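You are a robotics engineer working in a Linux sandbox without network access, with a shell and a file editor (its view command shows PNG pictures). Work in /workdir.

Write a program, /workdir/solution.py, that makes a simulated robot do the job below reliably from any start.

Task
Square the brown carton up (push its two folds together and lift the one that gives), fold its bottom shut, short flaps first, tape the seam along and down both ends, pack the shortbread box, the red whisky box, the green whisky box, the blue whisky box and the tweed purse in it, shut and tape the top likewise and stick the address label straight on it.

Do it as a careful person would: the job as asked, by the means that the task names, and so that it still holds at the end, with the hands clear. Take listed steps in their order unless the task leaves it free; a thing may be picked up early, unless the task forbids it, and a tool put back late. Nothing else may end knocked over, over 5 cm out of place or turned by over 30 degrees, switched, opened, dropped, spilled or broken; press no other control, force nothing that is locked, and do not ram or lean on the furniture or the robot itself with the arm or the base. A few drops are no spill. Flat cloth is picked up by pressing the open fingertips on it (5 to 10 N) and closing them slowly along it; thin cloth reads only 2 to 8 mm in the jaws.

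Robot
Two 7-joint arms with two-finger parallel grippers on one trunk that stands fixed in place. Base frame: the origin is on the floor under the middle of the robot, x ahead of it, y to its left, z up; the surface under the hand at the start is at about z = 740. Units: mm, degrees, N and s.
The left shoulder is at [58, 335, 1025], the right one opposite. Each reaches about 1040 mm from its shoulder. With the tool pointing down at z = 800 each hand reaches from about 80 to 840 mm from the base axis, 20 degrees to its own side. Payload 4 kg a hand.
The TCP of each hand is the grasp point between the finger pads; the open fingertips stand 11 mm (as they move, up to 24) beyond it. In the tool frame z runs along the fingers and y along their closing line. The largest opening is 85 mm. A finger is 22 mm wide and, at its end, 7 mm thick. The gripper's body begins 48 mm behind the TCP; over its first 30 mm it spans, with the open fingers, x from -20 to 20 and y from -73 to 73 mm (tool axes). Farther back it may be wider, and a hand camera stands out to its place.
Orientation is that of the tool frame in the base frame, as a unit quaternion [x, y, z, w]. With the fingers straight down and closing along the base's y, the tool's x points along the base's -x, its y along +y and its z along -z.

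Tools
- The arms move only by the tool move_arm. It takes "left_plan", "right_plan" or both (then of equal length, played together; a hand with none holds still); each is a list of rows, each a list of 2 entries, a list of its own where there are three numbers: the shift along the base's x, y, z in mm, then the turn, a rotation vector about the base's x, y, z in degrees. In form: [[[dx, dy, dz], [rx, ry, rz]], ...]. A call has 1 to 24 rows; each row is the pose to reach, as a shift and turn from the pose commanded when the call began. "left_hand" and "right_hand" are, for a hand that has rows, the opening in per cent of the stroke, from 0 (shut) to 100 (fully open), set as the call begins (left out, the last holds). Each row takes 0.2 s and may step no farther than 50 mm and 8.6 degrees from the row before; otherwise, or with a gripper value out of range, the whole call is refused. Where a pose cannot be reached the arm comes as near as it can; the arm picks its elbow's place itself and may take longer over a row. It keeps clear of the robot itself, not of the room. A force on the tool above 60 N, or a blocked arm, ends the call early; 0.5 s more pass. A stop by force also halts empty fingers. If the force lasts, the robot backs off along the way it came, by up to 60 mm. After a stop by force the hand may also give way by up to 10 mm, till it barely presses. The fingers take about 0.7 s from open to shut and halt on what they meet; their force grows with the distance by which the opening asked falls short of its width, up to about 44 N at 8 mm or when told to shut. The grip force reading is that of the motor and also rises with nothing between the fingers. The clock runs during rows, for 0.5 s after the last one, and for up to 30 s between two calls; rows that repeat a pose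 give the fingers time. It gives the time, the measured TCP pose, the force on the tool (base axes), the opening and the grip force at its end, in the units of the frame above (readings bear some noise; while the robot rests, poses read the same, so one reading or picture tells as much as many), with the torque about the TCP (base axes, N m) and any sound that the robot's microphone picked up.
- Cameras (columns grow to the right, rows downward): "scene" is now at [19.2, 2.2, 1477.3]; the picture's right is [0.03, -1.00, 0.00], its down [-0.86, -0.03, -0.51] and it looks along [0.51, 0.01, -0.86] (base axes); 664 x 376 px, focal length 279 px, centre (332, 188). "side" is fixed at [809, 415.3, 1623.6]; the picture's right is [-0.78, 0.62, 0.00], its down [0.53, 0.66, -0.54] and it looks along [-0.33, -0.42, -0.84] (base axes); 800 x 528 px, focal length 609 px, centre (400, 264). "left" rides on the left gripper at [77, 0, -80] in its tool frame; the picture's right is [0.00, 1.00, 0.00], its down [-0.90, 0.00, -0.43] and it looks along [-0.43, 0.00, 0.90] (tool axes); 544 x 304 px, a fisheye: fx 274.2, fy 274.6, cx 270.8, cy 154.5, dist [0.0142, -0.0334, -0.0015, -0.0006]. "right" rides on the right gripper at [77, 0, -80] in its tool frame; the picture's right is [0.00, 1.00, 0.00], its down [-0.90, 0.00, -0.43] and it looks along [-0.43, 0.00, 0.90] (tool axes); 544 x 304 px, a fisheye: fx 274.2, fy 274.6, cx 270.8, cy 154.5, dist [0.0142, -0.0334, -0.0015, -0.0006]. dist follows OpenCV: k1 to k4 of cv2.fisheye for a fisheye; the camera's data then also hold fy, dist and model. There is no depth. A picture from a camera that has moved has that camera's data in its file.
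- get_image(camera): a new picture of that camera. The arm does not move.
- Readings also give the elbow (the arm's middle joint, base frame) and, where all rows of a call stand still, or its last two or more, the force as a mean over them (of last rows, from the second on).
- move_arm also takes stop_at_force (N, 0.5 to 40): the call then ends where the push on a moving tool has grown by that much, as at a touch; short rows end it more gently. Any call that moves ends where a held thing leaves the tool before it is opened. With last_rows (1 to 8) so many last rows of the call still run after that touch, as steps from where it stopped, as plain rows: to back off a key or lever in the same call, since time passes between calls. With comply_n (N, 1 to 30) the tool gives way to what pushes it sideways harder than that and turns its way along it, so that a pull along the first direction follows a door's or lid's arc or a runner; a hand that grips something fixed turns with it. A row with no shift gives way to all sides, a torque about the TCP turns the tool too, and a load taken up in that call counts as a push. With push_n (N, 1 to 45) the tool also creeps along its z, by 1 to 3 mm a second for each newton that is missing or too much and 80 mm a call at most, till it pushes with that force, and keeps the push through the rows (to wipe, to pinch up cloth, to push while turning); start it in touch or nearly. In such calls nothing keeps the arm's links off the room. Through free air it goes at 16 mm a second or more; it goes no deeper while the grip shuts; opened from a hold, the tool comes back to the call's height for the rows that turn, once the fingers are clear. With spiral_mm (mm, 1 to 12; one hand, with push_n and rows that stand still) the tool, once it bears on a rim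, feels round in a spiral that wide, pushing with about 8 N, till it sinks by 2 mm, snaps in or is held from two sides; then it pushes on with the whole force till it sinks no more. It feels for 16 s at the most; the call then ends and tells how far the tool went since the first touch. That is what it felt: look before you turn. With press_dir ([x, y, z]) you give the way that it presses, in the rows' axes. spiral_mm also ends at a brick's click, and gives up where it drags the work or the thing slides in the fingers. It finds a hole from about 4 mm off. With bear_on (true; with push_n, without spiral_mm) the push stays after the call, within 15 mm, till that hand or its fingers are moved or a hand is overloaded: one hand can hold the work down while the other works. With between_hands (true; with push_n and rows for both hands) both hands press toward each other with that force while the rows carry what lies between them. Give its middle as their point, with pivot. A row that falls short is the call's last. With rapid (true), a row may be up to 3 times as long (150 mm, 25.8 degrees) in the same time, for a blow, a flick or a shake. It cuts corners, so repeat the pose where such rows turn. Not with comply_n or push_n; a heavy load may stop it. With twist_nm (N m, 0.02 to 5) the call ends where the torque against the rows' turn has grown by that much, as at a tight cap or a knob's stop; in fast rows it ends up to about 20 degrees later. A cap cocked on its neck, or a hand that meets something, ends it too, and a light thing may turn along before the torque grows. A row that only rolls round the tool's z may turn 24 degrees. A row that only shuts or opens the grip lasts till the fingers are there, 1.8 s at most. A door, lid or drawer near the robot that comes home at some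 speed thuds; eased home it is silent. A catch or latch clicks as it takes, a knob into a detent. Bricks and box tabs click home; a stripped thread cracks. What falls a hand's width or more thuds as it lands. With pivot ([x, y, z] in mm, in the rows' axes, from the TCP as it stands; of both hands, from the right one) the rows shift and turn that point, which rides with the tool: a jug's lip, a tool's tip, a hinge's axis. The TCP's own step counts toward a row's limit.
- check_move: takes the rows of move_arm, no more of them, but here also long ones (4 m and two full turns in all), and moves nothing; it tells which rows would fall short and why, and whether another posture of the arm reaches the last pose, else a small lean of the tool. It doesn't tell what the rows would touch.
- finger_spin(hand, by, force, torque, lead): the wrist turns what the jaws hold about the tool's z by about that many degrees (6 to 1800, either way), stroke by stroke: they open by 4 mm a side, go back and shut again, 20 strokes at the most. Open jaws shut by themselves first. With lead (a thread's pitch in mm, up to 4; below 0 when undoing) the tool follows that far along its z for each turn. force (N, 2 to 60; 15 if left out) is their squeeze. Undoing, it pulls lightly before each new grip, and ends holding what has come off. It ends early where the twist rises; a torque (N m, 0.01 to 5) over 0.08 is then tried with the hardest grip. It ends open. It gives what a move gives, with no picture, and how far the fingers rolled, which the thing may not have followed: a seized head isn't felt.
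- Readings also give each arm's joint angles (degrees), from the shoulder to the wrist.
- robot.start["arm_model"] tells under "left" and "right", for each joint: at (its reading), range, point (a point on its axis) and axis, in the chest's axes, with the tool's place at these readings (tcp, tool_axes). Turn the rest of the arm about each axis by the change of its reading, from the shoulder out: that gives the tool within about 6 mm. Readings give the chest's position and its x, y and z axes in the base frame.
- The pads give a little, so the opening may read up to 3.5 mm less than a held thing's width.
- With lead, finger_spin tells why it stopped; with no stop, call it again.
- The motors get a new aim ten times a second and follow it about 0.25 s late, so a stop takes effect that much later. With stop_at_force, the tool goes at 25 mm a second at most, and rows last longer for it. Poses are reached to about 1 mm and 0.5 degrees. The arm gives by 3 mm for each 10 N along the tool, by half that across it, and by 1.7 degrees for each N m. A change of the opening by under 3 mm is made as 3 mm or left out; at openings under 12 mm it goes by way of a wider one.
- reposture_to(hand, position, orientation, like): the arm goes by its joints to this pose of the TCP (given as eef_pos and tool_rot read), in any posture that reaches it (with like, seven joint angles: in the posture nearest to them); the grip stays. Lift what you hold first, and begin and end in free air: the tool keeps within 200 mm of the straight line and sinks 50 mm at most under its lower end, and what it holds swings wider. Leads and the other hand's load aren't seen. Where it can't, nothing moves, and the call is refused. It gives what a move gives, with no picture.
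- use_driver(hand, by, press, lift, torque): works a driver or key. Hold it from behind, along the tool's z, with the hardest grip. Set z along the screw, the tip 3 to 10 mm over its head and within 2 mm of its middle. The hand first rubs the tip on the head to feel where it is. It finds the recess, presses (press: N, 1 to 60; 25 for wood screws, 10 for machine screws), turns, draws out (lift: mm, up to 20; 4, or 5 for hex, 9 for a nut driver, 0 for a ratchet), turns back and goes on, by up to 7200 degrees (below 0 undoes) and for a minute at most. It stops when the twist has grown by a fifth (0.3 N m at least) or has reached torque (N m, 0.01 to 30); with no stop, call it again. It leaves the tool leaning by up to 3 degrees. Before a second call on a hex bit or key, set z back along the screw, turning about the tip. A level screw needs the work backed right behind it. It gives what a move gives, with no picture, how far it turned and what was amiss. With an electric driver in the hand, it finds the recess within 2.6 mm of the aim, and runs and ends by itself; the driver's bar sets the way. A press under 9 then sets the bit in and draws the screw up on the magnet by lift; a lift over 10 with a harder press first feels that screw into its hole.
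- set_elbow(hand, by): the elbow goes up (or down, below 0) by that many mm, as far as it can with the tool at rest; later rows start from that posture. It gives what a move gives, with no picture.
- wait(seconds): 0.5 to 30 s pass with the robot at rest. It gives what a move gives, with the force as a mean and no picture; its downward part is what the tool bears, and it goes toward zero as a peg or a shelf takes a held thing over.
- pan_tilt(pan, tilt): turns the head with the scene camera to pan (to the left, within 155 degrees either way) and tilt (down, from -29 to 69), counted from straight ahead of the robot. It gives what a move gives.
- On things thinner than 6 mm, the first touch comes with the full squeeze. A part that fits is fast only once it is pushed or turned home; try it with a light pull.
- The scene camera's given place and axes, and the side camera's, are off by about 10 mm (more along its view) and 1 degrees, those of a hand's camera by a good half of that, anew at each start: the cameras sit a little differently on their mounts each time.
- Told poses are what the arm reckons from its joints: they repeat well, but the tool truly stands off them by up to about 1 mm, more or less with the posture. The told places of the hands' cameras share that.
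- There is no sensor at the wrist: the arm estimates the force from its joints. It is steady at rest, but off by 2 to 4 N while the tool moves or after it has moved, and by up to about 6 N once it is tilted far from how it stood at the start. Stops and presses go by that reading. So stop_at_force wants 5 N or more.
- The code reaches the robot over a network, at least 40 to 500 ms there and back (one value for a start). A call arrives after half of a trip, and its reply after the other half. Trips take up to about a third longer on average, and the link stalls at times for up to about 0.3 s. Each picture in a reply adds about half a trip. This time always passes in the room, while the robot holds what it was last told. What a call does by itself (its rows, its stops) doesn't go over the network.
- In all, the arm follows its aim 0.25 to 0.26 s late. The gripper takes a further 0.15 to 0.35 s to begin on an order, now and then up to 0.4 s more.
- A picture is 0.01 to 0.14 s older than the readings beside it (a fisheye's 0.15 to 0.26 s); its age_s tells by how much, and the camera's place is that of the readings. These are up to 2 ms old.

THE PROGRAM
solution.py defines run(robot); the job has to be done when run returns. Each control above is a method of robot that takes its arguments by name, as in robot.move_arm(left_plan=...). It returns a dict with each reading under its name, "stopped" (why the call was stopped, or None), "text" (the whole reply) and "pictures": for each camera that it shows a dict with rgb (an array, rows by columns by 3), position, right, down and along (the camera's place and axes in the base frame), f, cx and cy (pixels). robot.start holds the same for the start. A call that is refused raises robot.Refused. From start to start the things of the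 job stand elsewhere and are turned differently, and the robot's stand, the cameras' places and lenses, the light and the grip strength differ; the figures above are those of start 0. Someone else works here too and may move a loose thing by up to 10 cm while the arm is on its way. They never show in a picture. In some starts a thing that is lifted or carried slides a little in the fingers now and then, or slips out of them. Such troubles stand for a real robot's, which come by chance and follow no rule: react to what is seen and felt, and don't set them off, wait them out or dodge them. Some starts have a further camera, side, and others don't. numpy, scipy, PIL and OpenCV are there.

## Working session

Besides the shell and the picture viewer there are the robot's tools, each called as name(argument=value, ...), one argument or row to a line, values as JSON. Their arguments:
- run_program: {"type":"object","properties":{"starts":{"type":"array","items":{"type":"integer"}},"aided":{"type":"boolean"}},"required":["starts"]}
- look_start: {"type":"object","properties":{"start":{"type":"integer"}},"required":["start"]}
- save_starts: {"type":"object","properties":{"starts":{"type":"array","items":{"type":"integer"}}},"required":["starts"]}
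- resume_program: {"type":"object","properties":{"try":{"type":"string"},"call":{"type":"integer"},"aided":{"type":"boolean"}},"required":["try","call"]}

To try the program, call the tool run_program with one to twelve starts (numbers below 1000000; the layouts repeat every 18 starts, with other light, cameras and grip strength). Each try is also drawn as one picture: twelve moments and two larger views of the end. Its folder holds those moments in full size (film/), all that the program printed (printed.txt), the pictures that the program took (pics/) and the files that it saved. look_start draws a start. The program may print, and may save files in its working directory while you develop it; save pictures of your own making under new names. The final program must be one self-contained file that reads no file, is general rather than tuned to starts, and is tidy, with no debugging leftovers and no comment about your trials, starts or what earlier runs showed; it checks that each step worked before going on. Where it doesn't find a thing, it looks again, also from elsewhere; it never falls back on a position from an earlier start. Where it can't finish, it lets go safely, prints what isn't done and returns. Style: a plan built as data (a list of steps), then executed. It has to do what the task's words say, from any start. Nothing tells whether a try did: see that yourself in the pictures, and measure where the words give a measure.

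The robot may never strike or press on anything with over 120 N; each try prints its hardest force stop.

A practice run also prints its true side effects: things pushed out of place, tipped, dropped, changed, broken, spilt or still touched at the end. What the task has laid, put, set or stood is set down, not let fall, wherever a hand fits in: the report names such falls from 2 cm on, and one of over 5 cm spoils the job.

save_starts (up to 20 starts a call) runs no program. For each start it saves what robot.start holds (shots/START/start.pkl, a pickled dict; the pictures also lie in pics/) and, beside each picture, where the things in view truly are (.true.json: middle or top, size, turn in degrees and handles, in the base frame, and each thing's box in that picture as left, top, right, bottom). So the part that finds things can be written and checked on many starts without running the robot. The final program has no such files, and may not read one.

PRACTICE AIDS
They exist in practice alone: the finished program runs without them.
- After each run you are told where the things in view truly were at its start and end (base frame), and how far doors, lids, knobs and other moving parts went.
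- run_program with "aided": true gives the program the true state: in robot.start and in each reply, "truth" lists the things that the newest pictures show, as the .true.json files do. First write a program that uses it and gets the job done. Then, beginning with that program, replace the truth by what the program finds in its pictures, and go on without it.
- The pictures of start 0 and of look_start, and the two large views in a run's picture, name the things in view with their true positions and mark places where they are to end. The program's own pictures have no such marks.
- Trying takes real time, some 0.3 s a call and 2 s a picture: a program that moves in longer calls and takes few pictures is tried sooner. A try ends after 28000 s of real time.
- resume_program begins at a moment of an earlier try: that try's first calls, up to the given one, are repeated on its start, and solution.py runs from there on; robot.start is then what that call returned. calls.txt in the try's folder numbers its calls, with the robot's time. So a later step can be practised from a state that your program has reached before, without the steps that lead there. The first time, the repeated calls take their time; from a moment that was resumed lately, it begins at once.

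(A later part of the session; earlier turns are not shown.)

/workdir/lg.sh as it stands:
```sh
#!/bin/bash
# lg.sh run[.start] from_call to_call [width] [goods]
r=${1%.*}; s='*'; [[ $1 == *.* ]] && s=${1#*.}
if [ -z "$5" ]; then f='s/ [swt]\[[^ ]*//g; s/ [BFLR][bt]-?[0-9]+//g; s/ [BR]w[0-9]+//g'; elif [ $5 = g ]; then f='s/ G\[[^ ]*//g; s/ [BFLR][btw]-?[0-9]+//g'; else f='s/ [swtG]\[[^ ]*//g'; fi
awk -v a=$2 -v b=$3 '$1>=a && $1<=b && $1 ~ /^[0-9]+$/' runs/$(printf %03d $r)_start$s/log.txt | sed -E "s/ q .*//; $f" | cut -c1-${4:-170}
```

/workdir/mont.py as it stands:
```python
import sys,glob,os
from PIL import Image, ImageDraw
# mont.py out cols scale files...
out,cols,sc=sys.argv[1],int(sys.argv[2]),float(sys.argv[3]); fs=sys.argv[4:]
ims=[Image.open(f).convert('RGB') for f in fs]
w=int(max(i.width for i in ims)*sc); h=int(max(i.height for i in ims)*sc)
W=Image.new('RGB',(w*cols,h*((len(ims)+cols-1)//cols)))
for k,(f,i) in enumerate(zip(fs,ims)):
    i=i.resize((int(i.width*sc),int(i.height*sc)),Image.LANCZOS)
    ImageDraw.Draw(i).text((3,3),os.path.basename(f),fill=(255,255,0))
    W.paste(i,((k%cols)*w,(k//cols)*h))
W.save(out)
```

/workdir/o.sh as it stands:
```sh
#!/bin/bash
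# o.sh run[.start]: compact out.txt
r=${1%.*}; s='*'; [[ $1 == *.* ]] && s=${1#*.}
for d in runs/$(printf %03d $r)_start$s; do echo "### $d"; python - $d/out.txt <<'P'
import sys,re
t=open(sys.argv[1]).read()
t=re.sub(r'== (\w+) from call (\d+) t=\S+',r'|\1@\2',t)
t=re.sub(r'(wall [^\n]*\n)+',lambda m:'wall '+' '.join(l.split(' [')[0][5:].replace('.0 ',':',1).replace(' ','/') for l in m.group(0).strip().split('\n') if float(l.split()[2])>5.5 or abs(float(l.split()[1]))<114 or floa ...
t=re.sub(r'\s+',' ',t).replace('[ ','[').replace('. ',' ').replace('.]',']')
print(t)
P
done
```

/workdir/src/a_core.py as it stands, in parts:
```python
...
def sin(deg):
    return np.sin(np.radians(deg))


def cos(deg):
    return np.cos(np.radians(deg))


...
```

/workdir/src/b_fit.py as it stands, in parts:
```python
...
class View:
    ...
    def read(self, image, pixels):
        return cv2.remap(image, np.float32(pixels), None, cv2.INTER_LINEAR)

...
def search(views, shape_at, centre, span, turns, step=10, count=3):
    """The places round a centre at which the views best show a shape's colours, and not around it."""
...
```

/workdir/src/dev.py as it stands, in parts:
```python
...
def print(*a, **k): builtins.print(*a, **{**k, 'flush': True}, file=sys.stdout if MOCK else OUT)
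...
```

```bash
cd /workdir; ./o.sh 69 | sed -E 's/grip [0-9. ]+//g; s/flaps \[[0-9 ]+\] //g; s/\|[a-z0-9]+@[0-9]+ \|/|/g; s/\|[a-z0-9]+@[0-9]+ \|/|/g' | cut -c1-2200; grep -c leant runs/069*/log.txt
```

```text
### runs/069_start11
 |square@36 [86 carton 95% by -1,-20,0 err 1,3,0] |lengthwise@140 place (155, -55, 20) 21 |long1@178 [181 carton 89% by 1,0,0 err -4,-3,0] |tape1@195 place (155, -55, 20) 21 held -1,-1,-1d 63% held -1,-1,-0d 87% wall 119:6.4/0.0 -122:2.1/1.4 [-120.4 -46 ] [2.2 -0.9 -2.3] 24.5 tape [2 13 18 21 21 21 22 22 22 22 22 22 22 22 22 20] [8.7 8.3 7.5] !! 297 ['check_tape:987'] tape1: the tape does not cover the seam and both ends held -5,4,-1d 57% held -4,5,2d 80% wall 116:6.1/0.3 -119:6.6/0.3 [-123.2 -47.6] [1.9 -0.6 -2.2] 22.4 tape [15 17 18 20 21 22 21 22 22 22 21 22 22 22 22 21] [8.8 8.9 7.2] |pack1@445 shortbread 75 |pack2@476 red 80 |pack3@506 green 60 |pack4@535 blue 92 |pack5@565 tweed 92 |place2@624 place (155, 65, 4) 20 |tape2@643 held -2,-1,-3d 78% held -2,-1,-3d 81% wall 113:4.6/0.7 -119:6.0/0.3 [-122.7 -49.5] [0.1 1.6 -4.3] 22.8 tape [15 15 16 20 20 21 21 21 21 21 21 21 22 22 22 23] [11.4 10.6 10.9] |label@749 held label [0.8 1.7 -1.5 3.5 -1.1] 89 |gunback@813 put the gun away: stopped in row 24 (right hand): the held thing left the tool; the commanded pose is now the measured one [836 tape gun 85% by -26,26,-17 err 0,-1,0] |check3@851 label [-0.7 -34.7 0 ] 0.5072751523762804 |END@860 
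### runs/069_start12
 |square@41 [89 carton 95% by 4,-15,1 err 1,2,0] |lengthwise@140 place (155, 30, 20) 21 |long1@179 [182 carton 92% by 0,0,1 err -4,-3,0] |tape1@196 held -2,0,-2d 70% held -4,0,-5d 80% wall 116:5.7/0.5 -122:8.0/0.0 [-127 -44.6] [-4.2 -3.7 -1.5] 22.0 put the gun away: stopped in row 18 (right hand): the held thing left the tool; the commanded pose is now the measured one [265 tape gun 85% by -13,34,-47 err 0,0,0] [286 carton 95% by -5,17,-2 err 1,-1,1] tape [14 14 15 20 20 21 21 22 22 21 22 22 22 22 21 21] [9.9 10.2 9.5] |upright@311 [322 carton 72% by -2,-2,5 err -2,0,5] |pack1@346 shortbread 63 |pack2@376 [382 red whisky box 90% by -4,18,9 err 0,0,0] red 78 |pack3@406 green 66 |pack4@435 blue 99 |pack5@465 tweed 98 |place2@524 place (135, 55, 20) 23 |tape2@543 held -0,0,1d 68% held -3,-0,-0d 83% wall 122:5.6/0.0 -122:6.5/0.0 [-126.4 -45.9] [-3.1 -3.4 -1.8] 22.0 tape [8 9 11 19 19 20 20 21 21 21 21 22 22 22 22 22] [11.3 10.6 10.3] |label@672 held label [1.2 1.6 -2.1 0.4 1.7] 92 |check3@742 label [-0.8 -34.8 0 ] 0.3587496549993432 |END@751 
### runs/069_start13
 |square@41 [92 carton 94% by -2,-16,-1 err 0,1,0] |short1@111 [114 carton 92% by -3,0,1 err 0,-9,-1] |lengthwise@146 place (155, -30, 20) 22 [167 carton 95% by 1,-1,-2 err 4,3,0] |long1@184 [187 carton 93% by 1,0,0 err -5,-3,0] |tape1@201 held -2,-1,-1d 65% held -4,-1,-1d 87% wall 113:3.7/0.8 -119:6.2/0.4 [-121.7 -48.5] [-2.7 -5 -3.5] 22.4 tape [11 12 13 22 22 22 21 22 22 22 21 22 22 22 22 24] [7.4 7.8 6.8] |pack1@349 shortbread 70 |pack2@392 red 77 |pack3@422 [425 carton 97% by -41,0,0 err 0,0,0] !! 446 ['put_thing:1642'] pack3: the green whisky box does not go down !! 457 ['put_thing:1642'] pack3: the green whisky box does not go down !! 468 ['put_thing:1642'] pack3: the green whisky box does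 not go down !! 479 ['put_thing:1642'] pack3: the green whisky box does not go down 
### runs/069_start2
 |short1@110 |crease@128 !! 144 ['check_flaps:964'] crease: the flaps have not stayed as they were bent !! 161 ['check_flaps:964'] crease: the flaps have not stayed as they were bent !! 179 ['check_flaps:964'] crease: the flaps have not stayed as they were bent !! 197 ['check_flaps:964'] crease: the flaps have not stayed as they were bent 
### runs/069_start36
 |short1@106 |lengthwise@140 place (155, -55, 20) 11 |tape1@200 held -2,1,1d 63% held -2,1,1d 73% wall 116:6.3/0.0 -119:7.6/0.0 [-123.5 -49 ] [-8.2 -3 -2.9] 22.0 tape [13 14 13 20 20 21 22 22 22 21 22 22 22 23 22 22] [6.4 6.2 5.4] |pack1@344 shortbread 64 |pack2@374 red 72 |pack3@404 [410 green whisky box 86% by 0,25,-3 err 2,0,-1] green 51 |pack4@433 blue 93 |pack5@462 [468 tweed purse 77% by 2,-1,-3 err 4,0,-5] tweed 92 |place2@520 place (195, 175, 4) 18 |tape2@538 held -2,-1,1d 90% held -2,-0,1d 86% wall 119:5.7/0.0 -119:5.8/0.0 [-123.1 -50.3] [-5.7 -2 -2.4] 22.0 tape [13 13 14 21 21 21 21 21 22 21 21 22 22 22 22 25] [12.9 11.9 11.9] |label@650 held label [-0 2.4 -0.7 2.9 -0.1] 90 |check3@711 label [0.5 -34.7 0 ] 0.2071472087110635 |END@720 
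### runs/069_start37
 |square@41 [91 carton 93% by 1,-4,0 err 1,-5,0] |lengthwise@145 place (195, 90, 12) 3 [168 carton 92% by 0,-1,-2 err 5,2,1] |tape1@200 held -1,-1,0d 65% held -1,-3,2d 77% wall 122:6.5/0.0 -116:6.5/0.0 [-123 -43.4] [-7.5 -2.9 1.4] 22.0 tape [-0 1 6 20 20 21 21 21 21 21 21 21 21 21 21 22] [0.1 -0 7.7] !! 285 ['check_tape:987'] tape1: the tape does not cover the seam and both ends held -0,0,1d 63% held -0,-0,1d 69% wall 116:7.2/0.3 -113:8.5/0.0 [-119.1 -47 ] [-8 -3.5 2 ] 22.0 tape [16 17 17 20 21 21 21 21 21 21 21 21 22 22 21 21] [11.3 11 10.4] |pack1@431 shortbread 63 |pack2@462 red 73 |pack3@493 green 59 |pack4@524 [530 blue whisky box 87% by 13,17,6 err 2,0,-1] blue 98 |pack5@555 [561 tweed purse 80% by 1,10,0 err 3,10,0] tweed 96 |place2@613 place (175, 150, 4) 20 |tape2@632 held -1,-1,0d 87% held -1,-1,0d 88% wall 116:8.4/0.3 -119:8.1/0.0 [-122.2 -48.1] [-6.4 -1.3 2.2] 22.0 tape [12 12 12 19 20 20 20 20 21 21 21 21 22 22 22 24] [12.2 11.2 11.3] |label@736 held label [0.5 1.8 0.2 2.5 0 ] 94 |check3@802 label [0 -35 0] -0.459356369971033 |END@811 
### runs/069_start4
 |square@44 [61 flat carton 92% by 7,-12,10 err -2,0,1] |lengthwise@172 place (155, 65, 4) 18 [193 carton 95% by 0,-1,-3 err 5,4,1] |tape1@226 [232 tape gun 84% by 6,-13,-1 err 0,0,0] held -1,0,1d 90% held -1,0,1d 91% wall 116:6.9/0.0 -116:7.2/0.0 [-122 -47.2] [-6.9 1.7 2.7] 22.1 tape [20 20 21 21 20 21 21 21 21 21 21 22 22 22 22 23] [6.1 5.6 5.2] |upright@332 [335 carton 71% by -1,-8,1 err 1,-8,1] |pack1@368 [374 shortbread box 75% by 2,3,2 err 2,5,2] shortbread 68 |pack2@399 red 73 |pack3@429 green 56 |pack4@458 blue 91 |pack5@487 [493 tweed purse 80% by -1,1,0 err 0,5,1] tweed 98 |place2@545 place (155, 65, 5) 17 |tape2@565 held -1,-0,0d 87% held -1,-0,0d 89% wall 116:6.1/0.0 [-124.8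 -49.9] [-6.2 0.9 3.4] 22.1 tape [14 15 15 20 20 20 21 21 21 21 21 21 22 22 22 23] [9.9 9.3 8.3] |label@667 held label [1 0.5 -0.8 4.4 -1.3] 90 |gunback@734 [737 tape gun 59% by 0,0,0 err 0,0,0] [740 tape gun 60% by 0,0,0 err 0,0,0] |check3@756 label [0.7 -35.4 0 ] -0.7385834764500032 |END@766 
### runs/069_start41
 |short1@109 |lengthwise@143 place (175, 5, 20) 2 [165 carton 95% by 1,0,-2 err 4,3,1] |long1@181 [184 carton 92% by -1,2,0 err -5,-1,0] |tape1@200 held -2,-1,-0d 62% held -1,1,1d 93% wall 119:5.7/0.0 -119:6.2/0.0 [-124.2 -48.2] [-10.1 -0.5 -6.1] 22.1 tape [15 16 16 21 21 21 21 22 22 22 21 22 23 22 22 25] [4.1 4 2.8] |upright@306 [317 carton 53% by -2,-5,-1 err 0,-1,-1] !! 317 ['roll_over:1234', 'carry:1214'] upright: the carton has moved [320 carton 56% by -2,-4,-1 err 1,-1,-1] [326 carton 57% by 0,0,0 err 2,-1,0] |pack1@351 shortbread 69 |pack2@384 red 78 |pack3@416 green 56 |pack4@447 blue 98 |pack5@476 [482 tweed purse 89% by 0,0,0 err 3,5,0] tweed 96 |place2@534 place (175, 115, 5) 20 |tape2@553 held -2,0,0d 90% held -2,0,0d 89% wall 116:5.7/0.0 -119:6.0/0.0 [-124.1 -50.6] [-9.4 -1.6 -4.8] 22.1 tape [13 14 14 20 20 21 21 21 21 21 21 21 22 22 22 26] [11.9 11.6 10.7] |label@656 held label [1.9 -1.3 -0.5 2.8 -0.1] 90 |check3@724 label [-0.1 -33.9 0 ] 0.3066039302896968 |END@733 
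### runs/069_start42
 |short1@112 |lengthwise@147 place (175, 90, 12) 23 [169 carton 90% by 0,-1,-2 err 5,2,0] |tape1@202 [208 tape gun 92% by 2,-16,-4 err 0,0,0] held -2,1,-0d 65% held -2,2,1d 85% wall 116:8.4/0.0 -116:7.6/0.0 [-122.7 -48.3] [-10.7 -0.2 -1 ] 22.0 tape [18 22 22 22 22 21 22 22 22 22 22 22 22 22 23 24] [8.2 8.5 7.4] |pack1@342 shortbread 73 |pack2@372 [378 red whisky box 75% by 1,1,-1 err 4,2,-2] red 72 |pack3@403 [409 green whisky box 68% by 13,31,14 err 11,4,13] [415 green whisky box 81% by -11,-4,-13 err 1,0,0] green 48 |pack4@432 blue 91 |pack5@461 [467 tweed purse 88% by 4,3,1 err 5,1,-3] tweed 93 |place2@519 place (135, 65, 20) 23 |tape2@538 held -9,2,-9d 61% !! 586 ['tape_ready:1504'] tape2: the gun has slid in the fingers held -2,2,-1d 58% held -2,2,0d 89% wall 119:6.0/0.0 -119:7.6/0.0 [-125.9 -50.5] [-11.7 -3.4 0.9] 22.0 put the gun away: stopped (right hand): the held thing left the tool; the commanded pose is now the measured one [679 tape gun 59% by 10,-77,0 err 100,-35,0] put the gun away: the right arm finds no way [685 tape gun 58% by 1,2,0 err 100,-33,0] put the gun away: the right arm finds no way !! 688 ['put_gun_away:1450'] tape2: the gun is not in its place [696 tape gun 58% by -1,0,0 err 100,-32,0] !! 697 ['take_gun:1409', 'tip_gun:1390'] tape2: the right arm finds no way [705 tape gun 59% by 0,0,0 err 100,-33,0] !! 706 ['take_gun:1409', 'tip_gun:1390'] tape2: the right arm finds no way 
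### runs/069_start43
 |short1@105 |lengthwise@139 place (155, 65, 20) 21 |tape1@196 held -7,2,-16d 64% !! 240 ['tape_ready:1504'] tape1: the gun has slid in the fingers [243 carton 94% by -65,33,-16 err 0,0,0] place (155, 65, 20) 21 held -3,1,-2d 60% held -3,2,-1d 89% wall 116:5.6/0.0 -119:6.0/0.0 [-122.5 -49.1] [-6.7 -2.4 -0.3] 22.1 tape [19 19 19 21 21 21 21 22 22 21 22 22 22 22 22 22] [10.5 10.9 9.6] |pack1@406 shortbread 71 |pack2@439 red 86 |pack3@471 green 61 |pack4@500 blue 96 |pack5@530 tweed 96 |place2@588 place (175, 90, 12) 24 |tape2@607 !! 628 ['tape_ready:1499', 'travel:431'] tape2: stopped (right hand): the held thing left the tool; the commanded pose is now the measured one [652 tape gun 59% by 185,176,0 err 0,0,0] !! 653 ['take_gun:1409', 'tip_gun:1390'] tape2: the left arm finds no way [668 tape gun 56% by 0,-1,0 err 0,0,0] !! 669 ['take_gun:1409', 'tip_gun:1390'] tape2: the left arm finds no way [683 tape gun 57% by 0,0,0 err 0,0,0] !! 684 ['take_gun:1409', 'tip_gun:1390'] tape2: the left arm finds no way 
### runs/069_start44
 |square@41 [92 carton 92% by 0,-7,1 err 1,-6,0] |lengthwise@145 place (155, -55, 20) 22 |long1@186 [189 carton 92% by 3,2,-1 err -4,-2,0] |tape1@203 held -3,-1,1d 67% held -3,-1,1d 93% wall 116:5.7/0.0 -119:6.5/0.0 [-123.5 -48.4] [-5.3 0.6 -9.8] 22.0 tape [18 19 19 20 21 21 21 21 22 21 21 21 21 21 22 18] [5.8 6.1 5.2] |pack1@346 shortbread 35 |pack2@376 red 82 |pack3@409 green 52 |pack4@438 blue 96 |pack5@468 [481 tweed purse 81% by -3,-1,-5 err -1,-1,-5] tweed 98 |place2@528 place (135, 65, 4) 21 |tape2@547 held -3,-1,0d 86% held -3,-1,-0d 90% wall 116:6.0/0.0 -116:6.2/0.0 [-120.2 -52.4] [-5 1.4 -7 ] 22.0 tape [18 20 20 19 20 20 20 20 20 20 20 21 21 21 21 23] [9.7 8.9 8.1] |label@653 held label [0.7 3.7 -1.4 2 1 ] 89 |check3@722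 label [-1.6 -33.2 0 ] 0.49983886934163024 |END@731 
### runs/069_start46
 |short1@109 |lengthwise@144 place (195, 115, 12) 9 [166 carton 95% by 1,-1,-2 err 4,3,1] |long1@182 [185 carton 93% by -2,3,0 err -5,-1,0] |tape1@199 held -1,-1,1d 84% held -1,-1,1d 84% wall 116:5.8/0.0 -119:6.4/0.0 [-122.7 -45.4] [-10.1 3.5 -4 ] 22.0 tape [19 19 19 22 22 22 23 22 22 23 22 23 23 23 23 24] [11.8 11.2 11 ] |pack1@339 shortbread 68 |pack2@371 red 83 |pack3@401 green 62 |pack4@430 [436 blue whisky box 79% by 0,25,0 err 1,0,0] blue 90 |pack5@460 tweed 86 |place2@519 place (195, 65, 12) 1 |tape2@538 !! 555 ['take_gun:1426', 'move:313'] tape2: stopped in row 18 (right hand): the held thing left the tool; the commanded pose is now the measured one [563 tape gun 87% by -67,13,-56 err -1,0,-1] !! 571 ['take_gun:1426', 'move:313'] tape2: stopped in row 14 (right hand): the held thing left the tool; the commanded pose is now the measured one held -0,-2,1d 82% held -0,-2,2d 82% wall 113:7.0/0.8 -116:6.2/0.4 [-121.8 -49.8] [-8.6 1.4 -2.4] 22.8 tape [13 14 14 21 21 21 22 22 22 22 22 22 23 23 23 25] [14.3 13.3 13.6] |label@679 held label [1.1 0.7 -1.1 3.6 -0.5] 92 |check3@747 label [-0.4 -35.9 0 ] -0.08489657640939186 |END@756 
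runs/069_start11/log.txt:0
runs/069_start12/log.txt:0
runs/069_start13/log.txt:0
runs/069_start2/log.txt:0
runs/069_start36/log.txt:0
runs/069_start37/log.txt:0
runs/069_start4/log.txt:0
runs/069_start41/log.txt:0
runs/069_start42/log.txt:1
runs/069_start43/log.txt:0
runs/069_start44/log.txt:0
runs/069_start46/log.txt:0
```

```bash
cd /workdir && ./lg.sh 69.42 655 690 260 g | grep -v rate | cut -c1-260; ls runs/069_start42/pics | tail -4; ls runs/069_start43/pics | tail -4
```

```text
655 l425,102,932 F0,-1,-2 w0 r393,184,1331 F-4,-1,-3 w22 C[417,80,792]y20t90 s[373,-18,765]y110t0 t[474,23,795]y-69t0 w[414,-3,799]y-70t6 w[433,6,761]y-70t0 w[484,23,765]y-70t0 
656 l425,102,932 F0,-1,-1 w0 r447,48,1199 F-4,-4,-4 w22 C[417,80,792]y20t90 s[373,-18,765]y110t0 t[474,23,795]y-69t0 w[414,-3,799]y-70t6 w[433,6,761]y-70t0 w[484,23,765]y-70t0 
657 l425,102,932 F0,-1,-2 w0 r444,-30,1178 F-3,0,-4 w22 C[417,80,792]y20t90 s[373,-18,765]y110t0 t[474,23,795]y-69t0 w[414,-3,799]y-70t6 w[433,6,761]y-70t0 w[484,23,765]y-70t0 
658 l425,101,932 F1,-2,-1 w0 r565,-271,1055 F-3,-3,-1 w0 C[417,80,792]y20t90 s[373,-18,765]y110t0 t[474,23,795]y-69t0 w[414,-3,799]y-70t6 w[433,6,761]y-70t0 w[484,23,765]y-70t0 ['heard: thud', 'stopped (right hand): the held thing left the tool']
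659 l425,102,1000 F0,-1,-2 w0 r564,-270,1056 F-3,-1,1 w0 C[417,80,792]y20t90 s[373,-18,765]y110t0 t[474,23,795]y-69t0 w[414,-3,799]y-70t6 w[433,6,761]y-70t0 w[484,23,765]y-70t0 
660 l425,102,1000 F0,-1,-2 w0 r564,-270,1056 F-3,-1,1 w0 C[417,80,792]y20t90 s[373,-18,765]y110t0 t[474,23,795]y-69t0 w[414,-3,799]y-70t6 w[433,6,761]y-70t0 w[484,23,765]y-70t0 
664 l330,400,1080 F-1,-1,1 w0 r564,-270,1056 F-4,-2,1 w0 C[417,80,792]y20t90 s[373,-18,765]y110t0 t[474,23,795]y-69t0 w[414,-3,799]y-70t6 w[433,6,761]y-70t0 w[484,23,765]y-70t0 
665 l330,400,1080 F0,0,0 w0 r330,-400,1080 F-2,2,-1 w0 C[417,80,792]y20t90 s[373,-18,765]y110t0 t[474,23,795]y-69t0 w[414,-3,799]y-70t6 w[433,6,761]y-70t0 w[484,23,765]y-70t0 
678 l330,400,1080 F-2,0,1 w0 r614,-332,985 F-2,-1,0 w0 C[417,80,792]y20t90 s[373,-18,765]y110t0 t[474,23,795]y-69t0 w[414,-3,799]y-70t6 w[433,6,761]y-70t0 w[484,23,765]y-70t0 
680 l330,400,1080 F-2,0,1 w0 r615,-332,984 F-2,-1,0 w60 C[417,80,792]y20t90 s[373,-18,765]y110t0 t[474,23,795]y-69t0 w[414,-3,799]y-70t6 w[433,6,761]y-70t0 w[484,23,765]y-70t0 
681 l330,400,1080 F-2,0,1 w0 r615,-332,984 F-2,-1,0 w60 C[417,80,792]y20t90 s[373,-18,765]y110t0 t[474,23,795]y-69t0 w[414,-3,799]y-70t6 w[433,6,761]y-70t0 w[484,23,765]y-70t0 
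682 l330,400,1080 F-2,0,1 w0 r615,-332,1000 F-1,0,-1 w60 C[417,80,792]y20t90 s[373,-18,765]y110t0 t[474,23,795]y-69t0 w[414,-3,799]y-70t6 w[433,6,761]y-70t0 w[484,23,765]y-70t0 
686 l330,400,1080 F-2,0,1 w0 r614,-332,999 F-2,0,-1 w60 C[417,80,792]y20t90 s[373,-18,765]y110t0 t[474,23,795]y-69t0 w[414,-3,799]y-70t6 w[433,6,761]y-70t0 w[484,23,765]y-70t0 
687 l330,400,1080 F-2,0,1 w0 r614,-332,999 F-2,0,-1 w60 C[417,80,792]y20t90 s[373,-18,765]y110t0 t[474,23,795]y-69t0 w[414,-3,799]y-70t6 w[433,6,761]y-70t0 w[484,23,765]y-70t0 
688 l330,400,1080 F-2,0,1 w0 r614,-332,1000 F-2,0,-1 w60 C[417,80,792]y20t90 s[373,-18,765]y110t0 t[474,23,795]y-69t0 w[414,-3,799]y-70t6 w[433,6,761]y-70t0 w[484,23,765]y-70t0 
689 l330,400,1080 F-2,0,1 w0 r614,-332,1000 F-2,0,-1 w60 C[417,80,792]y20t90 s[373,-18,765]y110t0 t[474,23,795]y-69t0 w[414,-3,799]y-70t6 w[433,6,761]y-70t0 w[484,23,765]y-70t0 
690 l330,400,1080 F-2,0,1 w0 r614,-332,1000 F-2,0,-1 w60 C[417,80,792]y20t90 s[373,-18,765]y110t0 t[474,23,795]y-69t0 w[414,-3,799]y-70t6 w[433,6,761]y-70t0 w[484,23,765]y-70t0 
750_side.json
750_side.png
751_scene.json
751_scene.png
725_side.json
725_side.png
726_scene.json
726_scene.png
```

View /workdir/runs/069_start42/film.png

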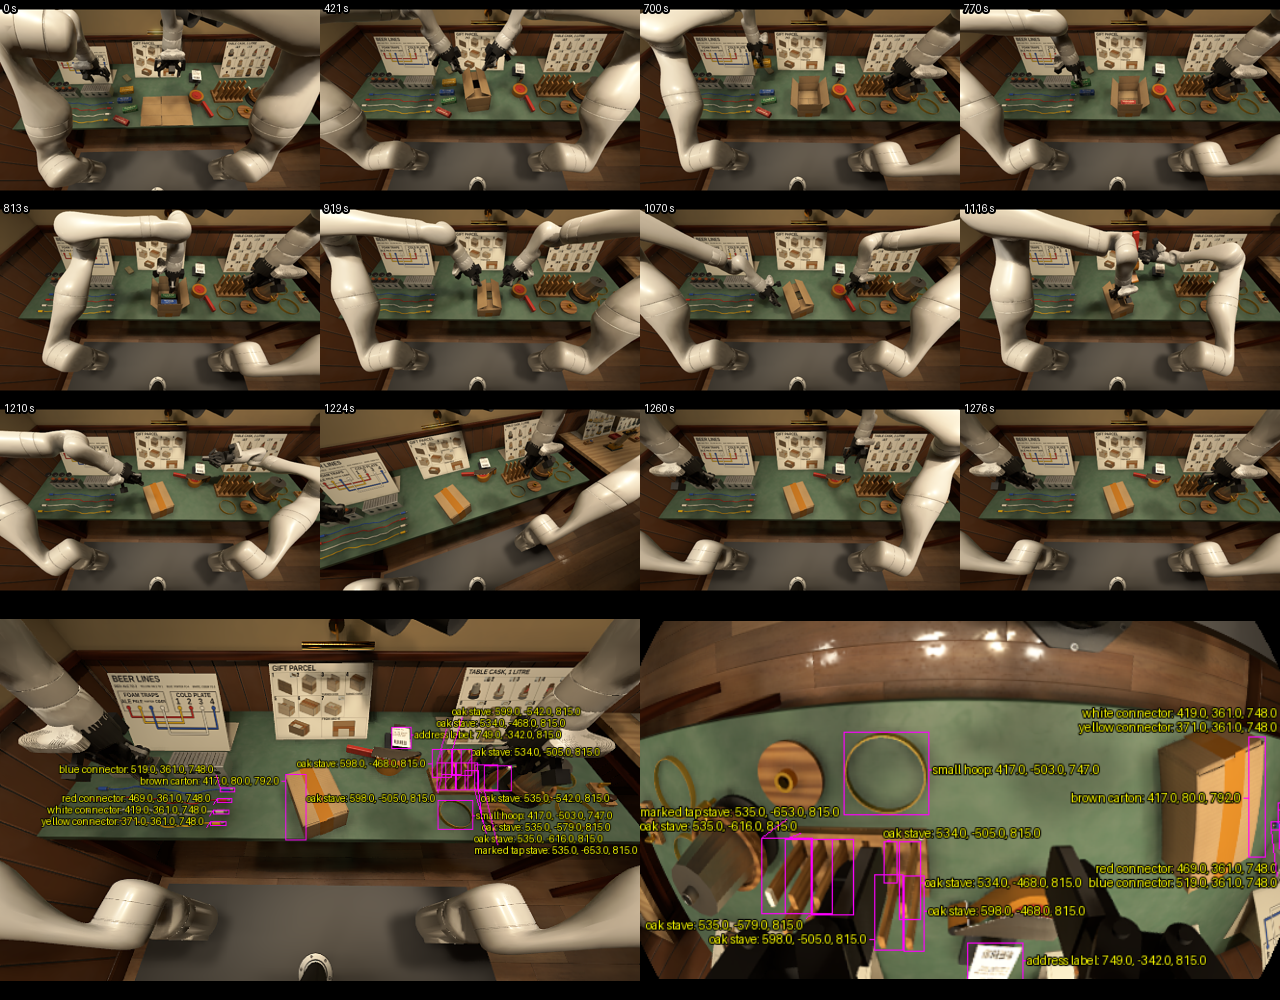

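```bash
cd /workdir && ./lg.sh 69.43 620 632 200 g | grep -v rate | sed -E 's/ [stw]\[[^ ]*//g'| cut -c1-230; grep -n -A8 '^-- take_gun 630' runs/069_start43/log.txt | cut -c1-200 | head -5; grep -E 'fit 6[3-5][0-9] tape gun|easiest|NOROUTE' runs/069_start43/log.txt | tail -42 | head -22 | cut -c1-200; python mont.py v/a.png 2 1 runs/069_start43/pics/725_side.png runs/069_start43/pics/726_scene.png runs/069_start42/pics/750_side.png runs/069_start42/pics/751_scene.png
```

```text
621 l476,135,845 F-2,-1,0 w85 r442,-412,768 F-2,-2,1 w42 C[483,79,792]y7t90 
622 l476,135,845 F-2,-1,0 w85 r442,-412,768 F-1,-2,0 w22 C[483,79,792]y7t90 
623 l476,135,844 F-1,-1,0 w85 r527,-334,965 F-1,0,0 w22 C[483,79,792]y7t90 
624 l476,135,844 F-1,-1,0 w85 r543,-326,1028 F-2,0,0 w22 C[483,79,792]y7t90 
628 l477,136,844 F-2,0,0 w85 r533,-246,1072 F-2,4,5 w0 C[483,79,792]y7t90 ['heard: thud', 'stopped (right 
629 l476,136,1001 F-1,-1,-2 w85 r533,-250,1072 F-2,0,3 w0 C[483,79,792]y7t90 
630 l476,135,1000 F-1,-1,-2 w85 r533,-250,1072 F-2,0,3 w0 C[483,79,792]y7t90 
  easiest 3:['right',1,1,(12,0)] 12:['right',1,-1,(12,0)] 104:['right',-1,1,(0,-9)] 104:['right',1,-1,(0,-9)] 104:['right',1,1,(0,-9)] 105:['right',-1,-1,(0,-9)] 10000:['left',-1,-1,(0,-9)] 10000:['le
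  easiest 39:[(24,0)] 66:[(30,0)] 115:[(24,12)] 135:[(18,22)] 162:[(30,12)]
  easiest 1148:[(24,12)] 4684:[(18,22)] 10000:[(24,0)] 10000:[(30,0)] 10671:[(30,12)]
  easiest 0:[(24,0)] 0:[(30,0)] 3:[(24,12)] 8:[(30,12)] 29:[(18,22)]
  easiest 1:[(24,0)] 1:[(24,12)] 1:[(30,0)] 2:[(30,12)] 3:[(18,22)]
  easiest 0:[50,0] 0:[50,15] 1:[65,0] 1:[65,15] 12:[65,-15] 19:[50,-15]
  easiest 3:[65,-15] 3:[65,0] 4:[50,0] 5:[50,-15] 19:[50,15] 27:[65,15]
  fit 636 tape gun 622,-464,769 y-6 v0,0,0 0% d[20. 20. 10.]
  fit 636 tape gun 669,-580,769 y39 v-3,4,-3 19% d[ 5.5 13.3  6.2]
  fit 636 tape gun 635,-583,769 y44 v3,1,2 30% d[ 4.4 12.4  5.8]
  fit 636 tape gun 648,-546,769 y43 v-3,-2,1 15% d[ 5.7 14.   6.8]
  fit 636 tape gun 742,-584,769 y-54 v0,0,0 0% d[20. 20. 10.]
  fit 644 tape gun 622,-464,769 y-6 v0,0,0 0% d[20. 20. 10.]
  fit 644 tape gun 659,-595,769 y37 v-12,-11,-5 25% d[ 3.8 11.9  5.4]
  fit 644 tape gun 654,-538,769 y45 v2,6,3 20% d[3.9 6.9 2.9]
  fit 644 tape gun 635,-581,769 y45 v4,3,3 21% d[ 3.6 10.2  4.5]
  fit 644 tape gun 706,-591,769 y44 v-5,-7,2 25% d[ 5.  10.7  4.9]
  easiest 286:['right',300,0] 445:['right',300,45] 563:['right',300,-45] 1524:['right',190,-45] 1603:['right',190,45] 1731:['right',190,0] 10134:['left',300,0] 10260:['left',300,-45] 10350:['left',300
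  fit 652 tape gun 622,-464,769 y-6 v0,0,0 0% d[20. 20. 10.]
  fit 652 tape gun 651,-584,769 y42 v0,0,-1 16% d[ 3.3 13.   6.2]
  fit 652 tape gun 716,-593,769 y47 v14,-8,5 19% d[ 3.2 12.4  6.1]
  fit 652 tape gun 652,-542,769 y43 v0,2,1 21% d[ 4.2 10.7  5.4]
```

View /workdir/v/a.png

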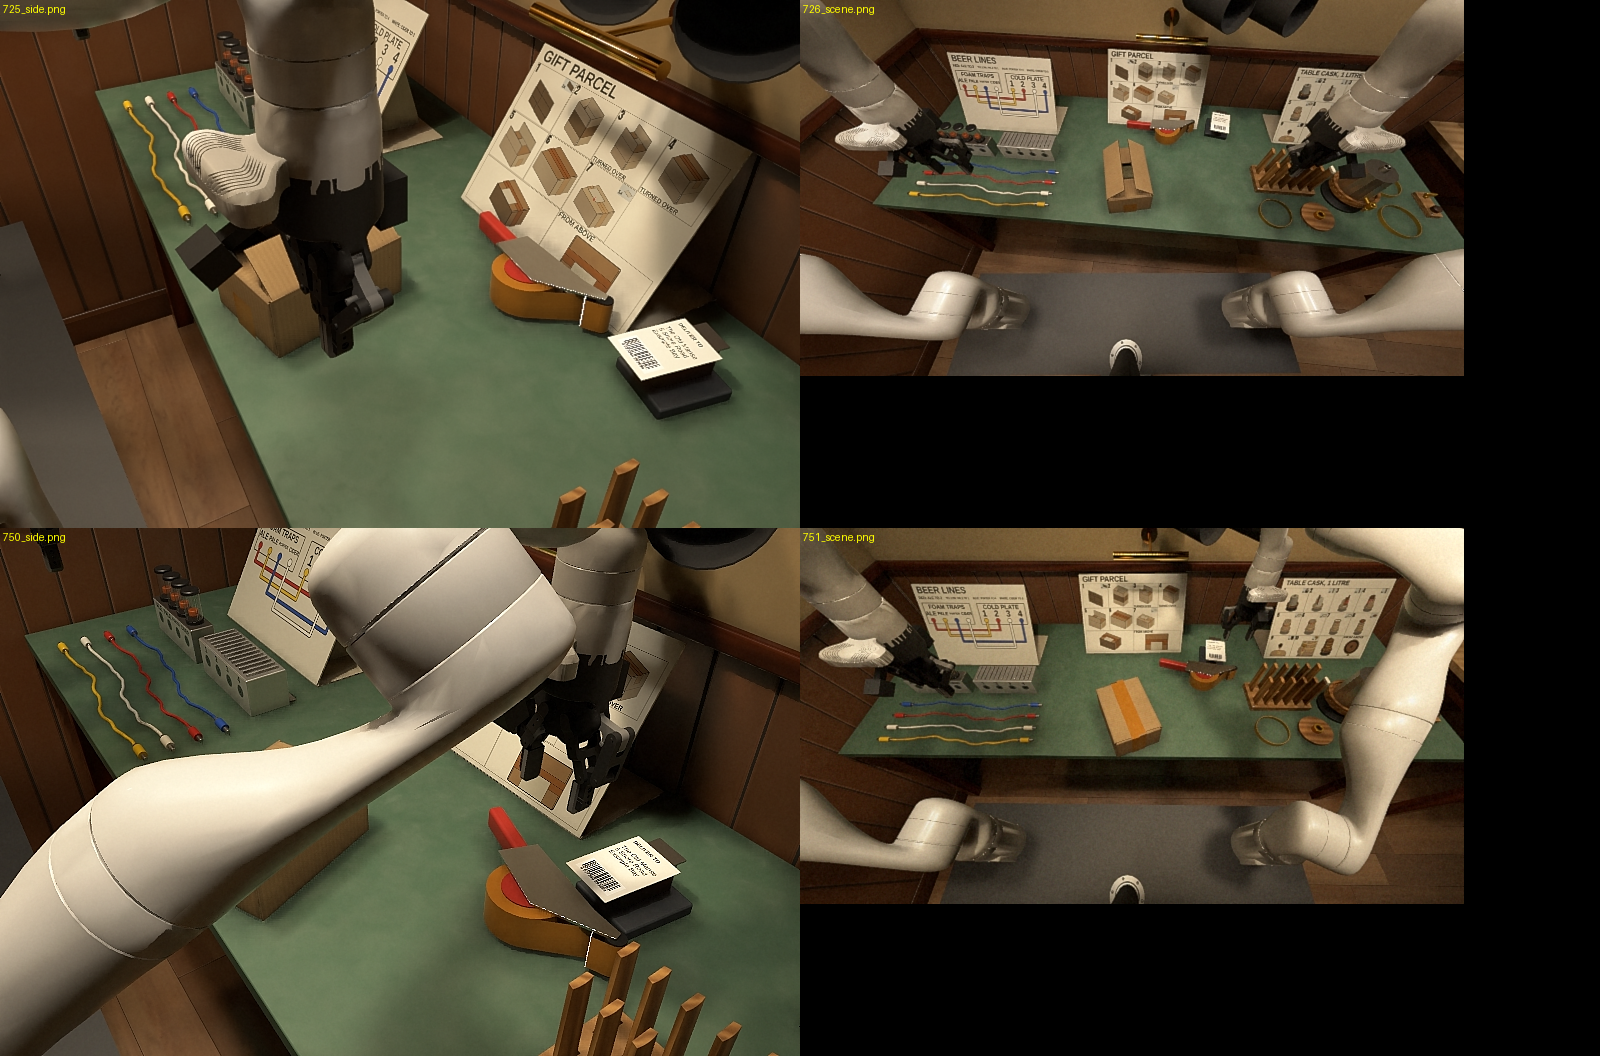

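```bash
cd /workdir && cat lg.sh; grep -o 'flaps \[[0-9. ]*\]' runs/069_start2/out.txt | tr '\n' ' '; echo; for d in runs/06[389]_start*; do echo -n "${d##*/} "; grep -o 'flaps \[[0-9. ]*\]' $d/out.txt | tr -d 'flaps[].' | tr '\n' '|'; echo; done; grep -E '^(38[5-9]|39[0-2]|41[3-9]|42[0-2]) ' runs/069_start13/log.txt | sed -E 's/ r330[^C]*//; s/ [LRBF][btw]-?[0-9]+//g; s/ [Gt]\[[^ ]*//g; s/ q .*//' | cut -c1-210
```

```text
#!/bin/bash
# lg.sh run[.start] from_call to_call [width] [goods]
r=${1%.*}; s='*'; [[ $1 == *.* ]] && s=${1#*.}
if [ -z "$5" ]; then f='s/ [swt]\[[^ ]*//g; s/ [BFLR][bt]-?[0-9]+//g; s/ [BR]w[0-9]+//g'; elif [ $5 = g ]; then f='s/ G\[[^ ]*//g; s/ [BFLR][btw]-?[0-9]+//g'; else f='s/ [swtG]\[[^ ]*//g'; fi
awk -v a=$2 -v b=$3 '$1>=a && $1<=b && $1 ~ /^[0-9]+$/' runs/$(printf %03d $r)_start$s/log.txt | sed -E "s/ q .*//; $f" | cut -c1-${4:-170}
flaps [93. 96.] flaps [97. 88.] flaps [95. 86.] flaps [95. 87.] flaps [94. 85.] 
063_start10  88 98| 97 96| 53 95| 84 96| 31 96|
063_start11  92 94| 92 88| 64 97| 79 91| 37 90|
063_start2  93 97| 97 93| 52 93| 77 93| 33 95|
063_start4 
063_start5  86 96| 92 94| 50 86| 81 92| 34 88|
063_start7  80 90| 94 92| 63 94| 81 92| 36 95|
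063_start8  82 96| 97 95| 56 93| 82 96| 34 93|
063_start9  92 96| 95 93| 65 94| 81 95|
068_start11  89 93| 91 90| 56 95| 83 93| 39 93|
068_start12  95 98| 97 96| 53 96| 88 93| 34 93|
068_start13  94 98| 94 95| 65 95| 90 92|
068_start14  86 95| 89 86| 57 90| 86 88| 44 87|
068_start15  83 97| 96 93| 51 95| 85 91| 39 95|
068_start16  86 96| 90 89| 60 96| 85 94| 37 94|
068_start17  88 98| 95 95| 62 94| 84 93| 36 89|
068_start2  93 97| 94 91| 51 95| 76 95| 40 95|
068_start3  92 96| 94 92| 57 96| 85 94| 33 95|
068_start4  90 94| 96 97| 53 92| 80 96| 33 85|
068_start9  92 97| 96 92| 63 95| 83 92| 42 95|
069_start11  92 95| 93 91| 62 96| 85 93| 84 91| 80 93| 38 94| 73 95|
069_start12  94 97| 94 94| 52 97| 81 95| 88 91| 38 97| 74 93|
069_start13  97 97| 95 94| 57 95| 84 94| 90 91|
069_start2  93 96| 97 88| 95 86| 95 87| 94 85|
069_start36  95 98| 95 92| 54 96| 83 96| 89 97| 33 98| 56 81|
069_start37  98 98| 95 96| 66 98| 81 91| 77 91| 84 96| 34 94| 74 96|
069_start4  92 95| 93 95| 52 91| 80 94| 77 94| 35 85| 78 90|
069_start41  96 96| 96 96| 63 96| 76 96| 78 93| 35 96| 72 85|
069_start42  83 96| 89 87| 55 95| 83 96| 88 91| 36 94|
069_start43  93 97| 96 95| 62 97| 80 95| 84 98| 36 97|
069_start44  94 98| 96 92| 53 89| 76 92| 85 94| 31 92| 61 84|
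069_start46  93 97| 95 97| 48 90| 67 86| 89 97| 37 98| 83 94|
386 l409,12,807 F0,0,0 w54C[443,88,792]y-1t90 s[410,11,789]y90t0 w[318,290,758]y-88t0 w[388,293,758]y-86t0 w[629,172,758]y-65t0 
387 l410,12,784 F0,0,0 w54C[443,88,792]y-1t90 s[410,11,765]y90t0 w[318,290,758]y-88t0 w[388,293,758]y-86t0 w[629,172,758]y-65t0 ['stopped in row 11 (left hand): the force on the tool changed by as much as was a
388 l410,12,784 F1,0,0 w63C[443,88,792]y-1t90 s[413,11,765]y90t7 w[318,290,758]y-88t0 w[388,293,758]y-86t0 w[629,172,758]y-65t0 
389 l410,12,978 F1,0,-1 w63C[443,88,792]y-1t90 s[413,11,765]y90t7 w[318,290,758]y-88t0 w[388,293,758]y-86t0 w[629,172,758]y-65t0 
415 l478,11,808 F0,0,-1 w36C[443,88,792]y-1t90 s[413,11,765]y90t7 w[388,293,758]y-86t0 w[478,11,781]y-90t0 w[629,172,758]y-65t0 
416 l433,11,792 F4,0,6 w36C[403,88,792]y-1t90 s[373,11,765]y90t7 w[388,293,758]y-86t0 w[433,11,765]y-90t1 w[629,172,758]y-65t0 
417 l433,11,792 F1,0,0 w36C[403,88,792]y-1t90 s[372,11,765]y90t7 w[388,293,758]y-86t0 w[433,11,765]y-90t1 w[629,172,758]y-65t0 ['stopped in row 3 (left hand): the force on the tool changed by as much as was ask
418 l433,11,792 F1,0,0 w44C[403,88,792]y-1t90 s[369,11,765]y89t0 w[388,293,758]y-86t0 w[431,11,764]y-90t8 w[629,172,758]y-65t0 
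419 l432,12,989 F1,0,-1 w44C[403,88,792]y-1t90 s[369,11,765]y89t0 w[388,293,758]y-86t0 w[431,11,764]y-90t8 w[629,172,758]y-65t0 
```

```bash
cd /workdir && cat > shove.py <<'E'
import re,glob,sys,numpy as np
for d in sorted(glob.glob('runs/06[2389]_start*')+glob.glob('runs/07*_start*')):
    try: t=open(d+'/log.txt').read()
    except: continue
    m=re.search(r'== pack2.*?(== pack3)',t,re.S)
    if not m: continue
    R=[]
    for l in m.group(0).split('\n'):
        c=re.search(r' C\[(-?\d+),(-?\d+),\d+\]y(-?\d+)',l); s=re.search(r' s\[(-?\d+),(-?\d+),(\d+)\]y(-?\d+)t(\d+)',l)
        if c and s:
            y=np.radians(int(c[3])); R.append((int(c[1]),round((int(s[1])-int(c[1]))*np.cos(y)+(int(s[2])-int(c[2]))*np.sin(y)),s[5]))
    if R: print(d[5:].replace('start',''),R[-1][0]-R[0][0],f'a{R[0][1]}t{R[0][2]}>{R[-1][1]}',end=' | ')
E
python shove.py; cat env.py
```

```text
062_1 0 a-36t0>-79 | 062_3 0 a-31t7>-77 | 062_6 -1 a-31t7>-77 | 062_7 0 a-29t7>-77 | 063_10 0 a-30t7>-78 | 063_11 0 a-29t7>-76 | 063_2 0 a-34t0>-78 | 063_5 0 a-30t7>-77 | 063_7 0 a-29t7>-76 | 063_8 0 a-29t7>-77 | 068_11 0 a-29t7>-76 | 068_12 0 a-31t7>-77 | 068_14 0 a-30t7>-77 | 068_15 0 a-34t0>-77 | 068_16 0 a-29t7>-76 | 068_17 -1 a-29t7>-76 | 068_2 0 a-29t7>-76 | 068_3 0 a-29t7>-77 | 068_4 0 a-30t7>-77 | 068_9 0 a-28t7>-75 | 069_11 0 a-29t7>-76 | 069_12 -1 a-29t7>-76 | 069_13 -40 a-29t7>-33 | 069_36 -1 a-30t7>-76 | 069_37 0 a-29t7>-76 | 069_4 0 a-30t7>-77 | 069_41 0 a-28t7>-76 | 069_42 0 a-30t7>-76 | 069_43 0 a-31t7>-79 | 069_44 0 a-29t7>-76 | 069_46 0 a-29t7>-75 | # exec this: the dev build's names, and jb(run,start,step) = a Job from a saved state
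import os,pickle,glob,json
_d=os.getcwd(); os.chdir('/tmp'); exec(open('/workdir/solution.py').read()); os.chdir(_d); print=say; LOG=open('/dev/null','w')
def jb(run,start,step):
    j=Job.__new__(Job); j.__dict__.update(pickle.load(open(f'/workdir/runs/{run:03d}_start{start}/st_{step}.pkl','rb'))); j.random=np.random.default_rng(0); return j
LAY=json.load(open('/workdir/layouts.json'))
def lj(k,packed=False):
    s=Job.__new__(Job); lay=LAY[str(k)]; s.room=np.array(lay['room']); get=lambda n:[t for t in lay['truth'] if t['name']==n]
    s.state=pickle.load(open(f'/workdir/shots/{k}/start.pkl','rb')); s.load={h:[] for h in HANDS}; s.in_hand=s.carton=None; s.flaps=np.zeros((2,2)); s.corner=90; s.random=np.random.default_rng(0)
    g=get("red tape gun"); g=flat_pose(*g[0]["centre"][:2],g[0]["yaw"]) if g else s.room@pose((225,-290,0)); s.gun=np.array(lay['gun']) if 'gun' in lay else g@pose((142,-51,29))
    l=get("address label")[0]; s.label=flat_pose(*l["centre"][:2],l["yaw"]+90,815); w=sorted(get("whisky box"),key=lambda t:t.get("colour",0))
    s.things={} if packed else {n:flat_pose(*t["centre"][:2],t["yaw"],t["centre"][2]) for n,t in zip(GOODS,get("shortbread box")+w+get("tweed purse"))}
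    return s
MOCK=True
class Rep:
    def __init__(s,pics): s.pics=pics; s.n=0
    def get_image(s,camera): return {'pictures':s.pics}
def looks(run,start,tag=None):
    for p in sorted(glob.glob(f'/workdir/runs/{run:03d}_start{start}/look_*.pkl')):
        L=pickle.load(open(p,'rb')); L['n']=int(p[-8:-4]); L['dir']=os.path.dirname(p)
        if tag is None or L['tag'][-1]==tag or L['n']==tag: yield L
def at_look(L):
    j=Job.__new__(Job); j.__dict__.update(L['job']); j.state=L['state']; j.random=np.random.default_rng(0)
    j.robot=Rep({c:{**p,'rgb':cv2.imdecode(p['rgb'],-1)} for c,p in L['pics'].items()}); return j
Senses.look=_look
def pic(f): return {**json.load(open(f[:-4]+'.json')),'rgb':cv2.imread(f)[...,::-1]}
```

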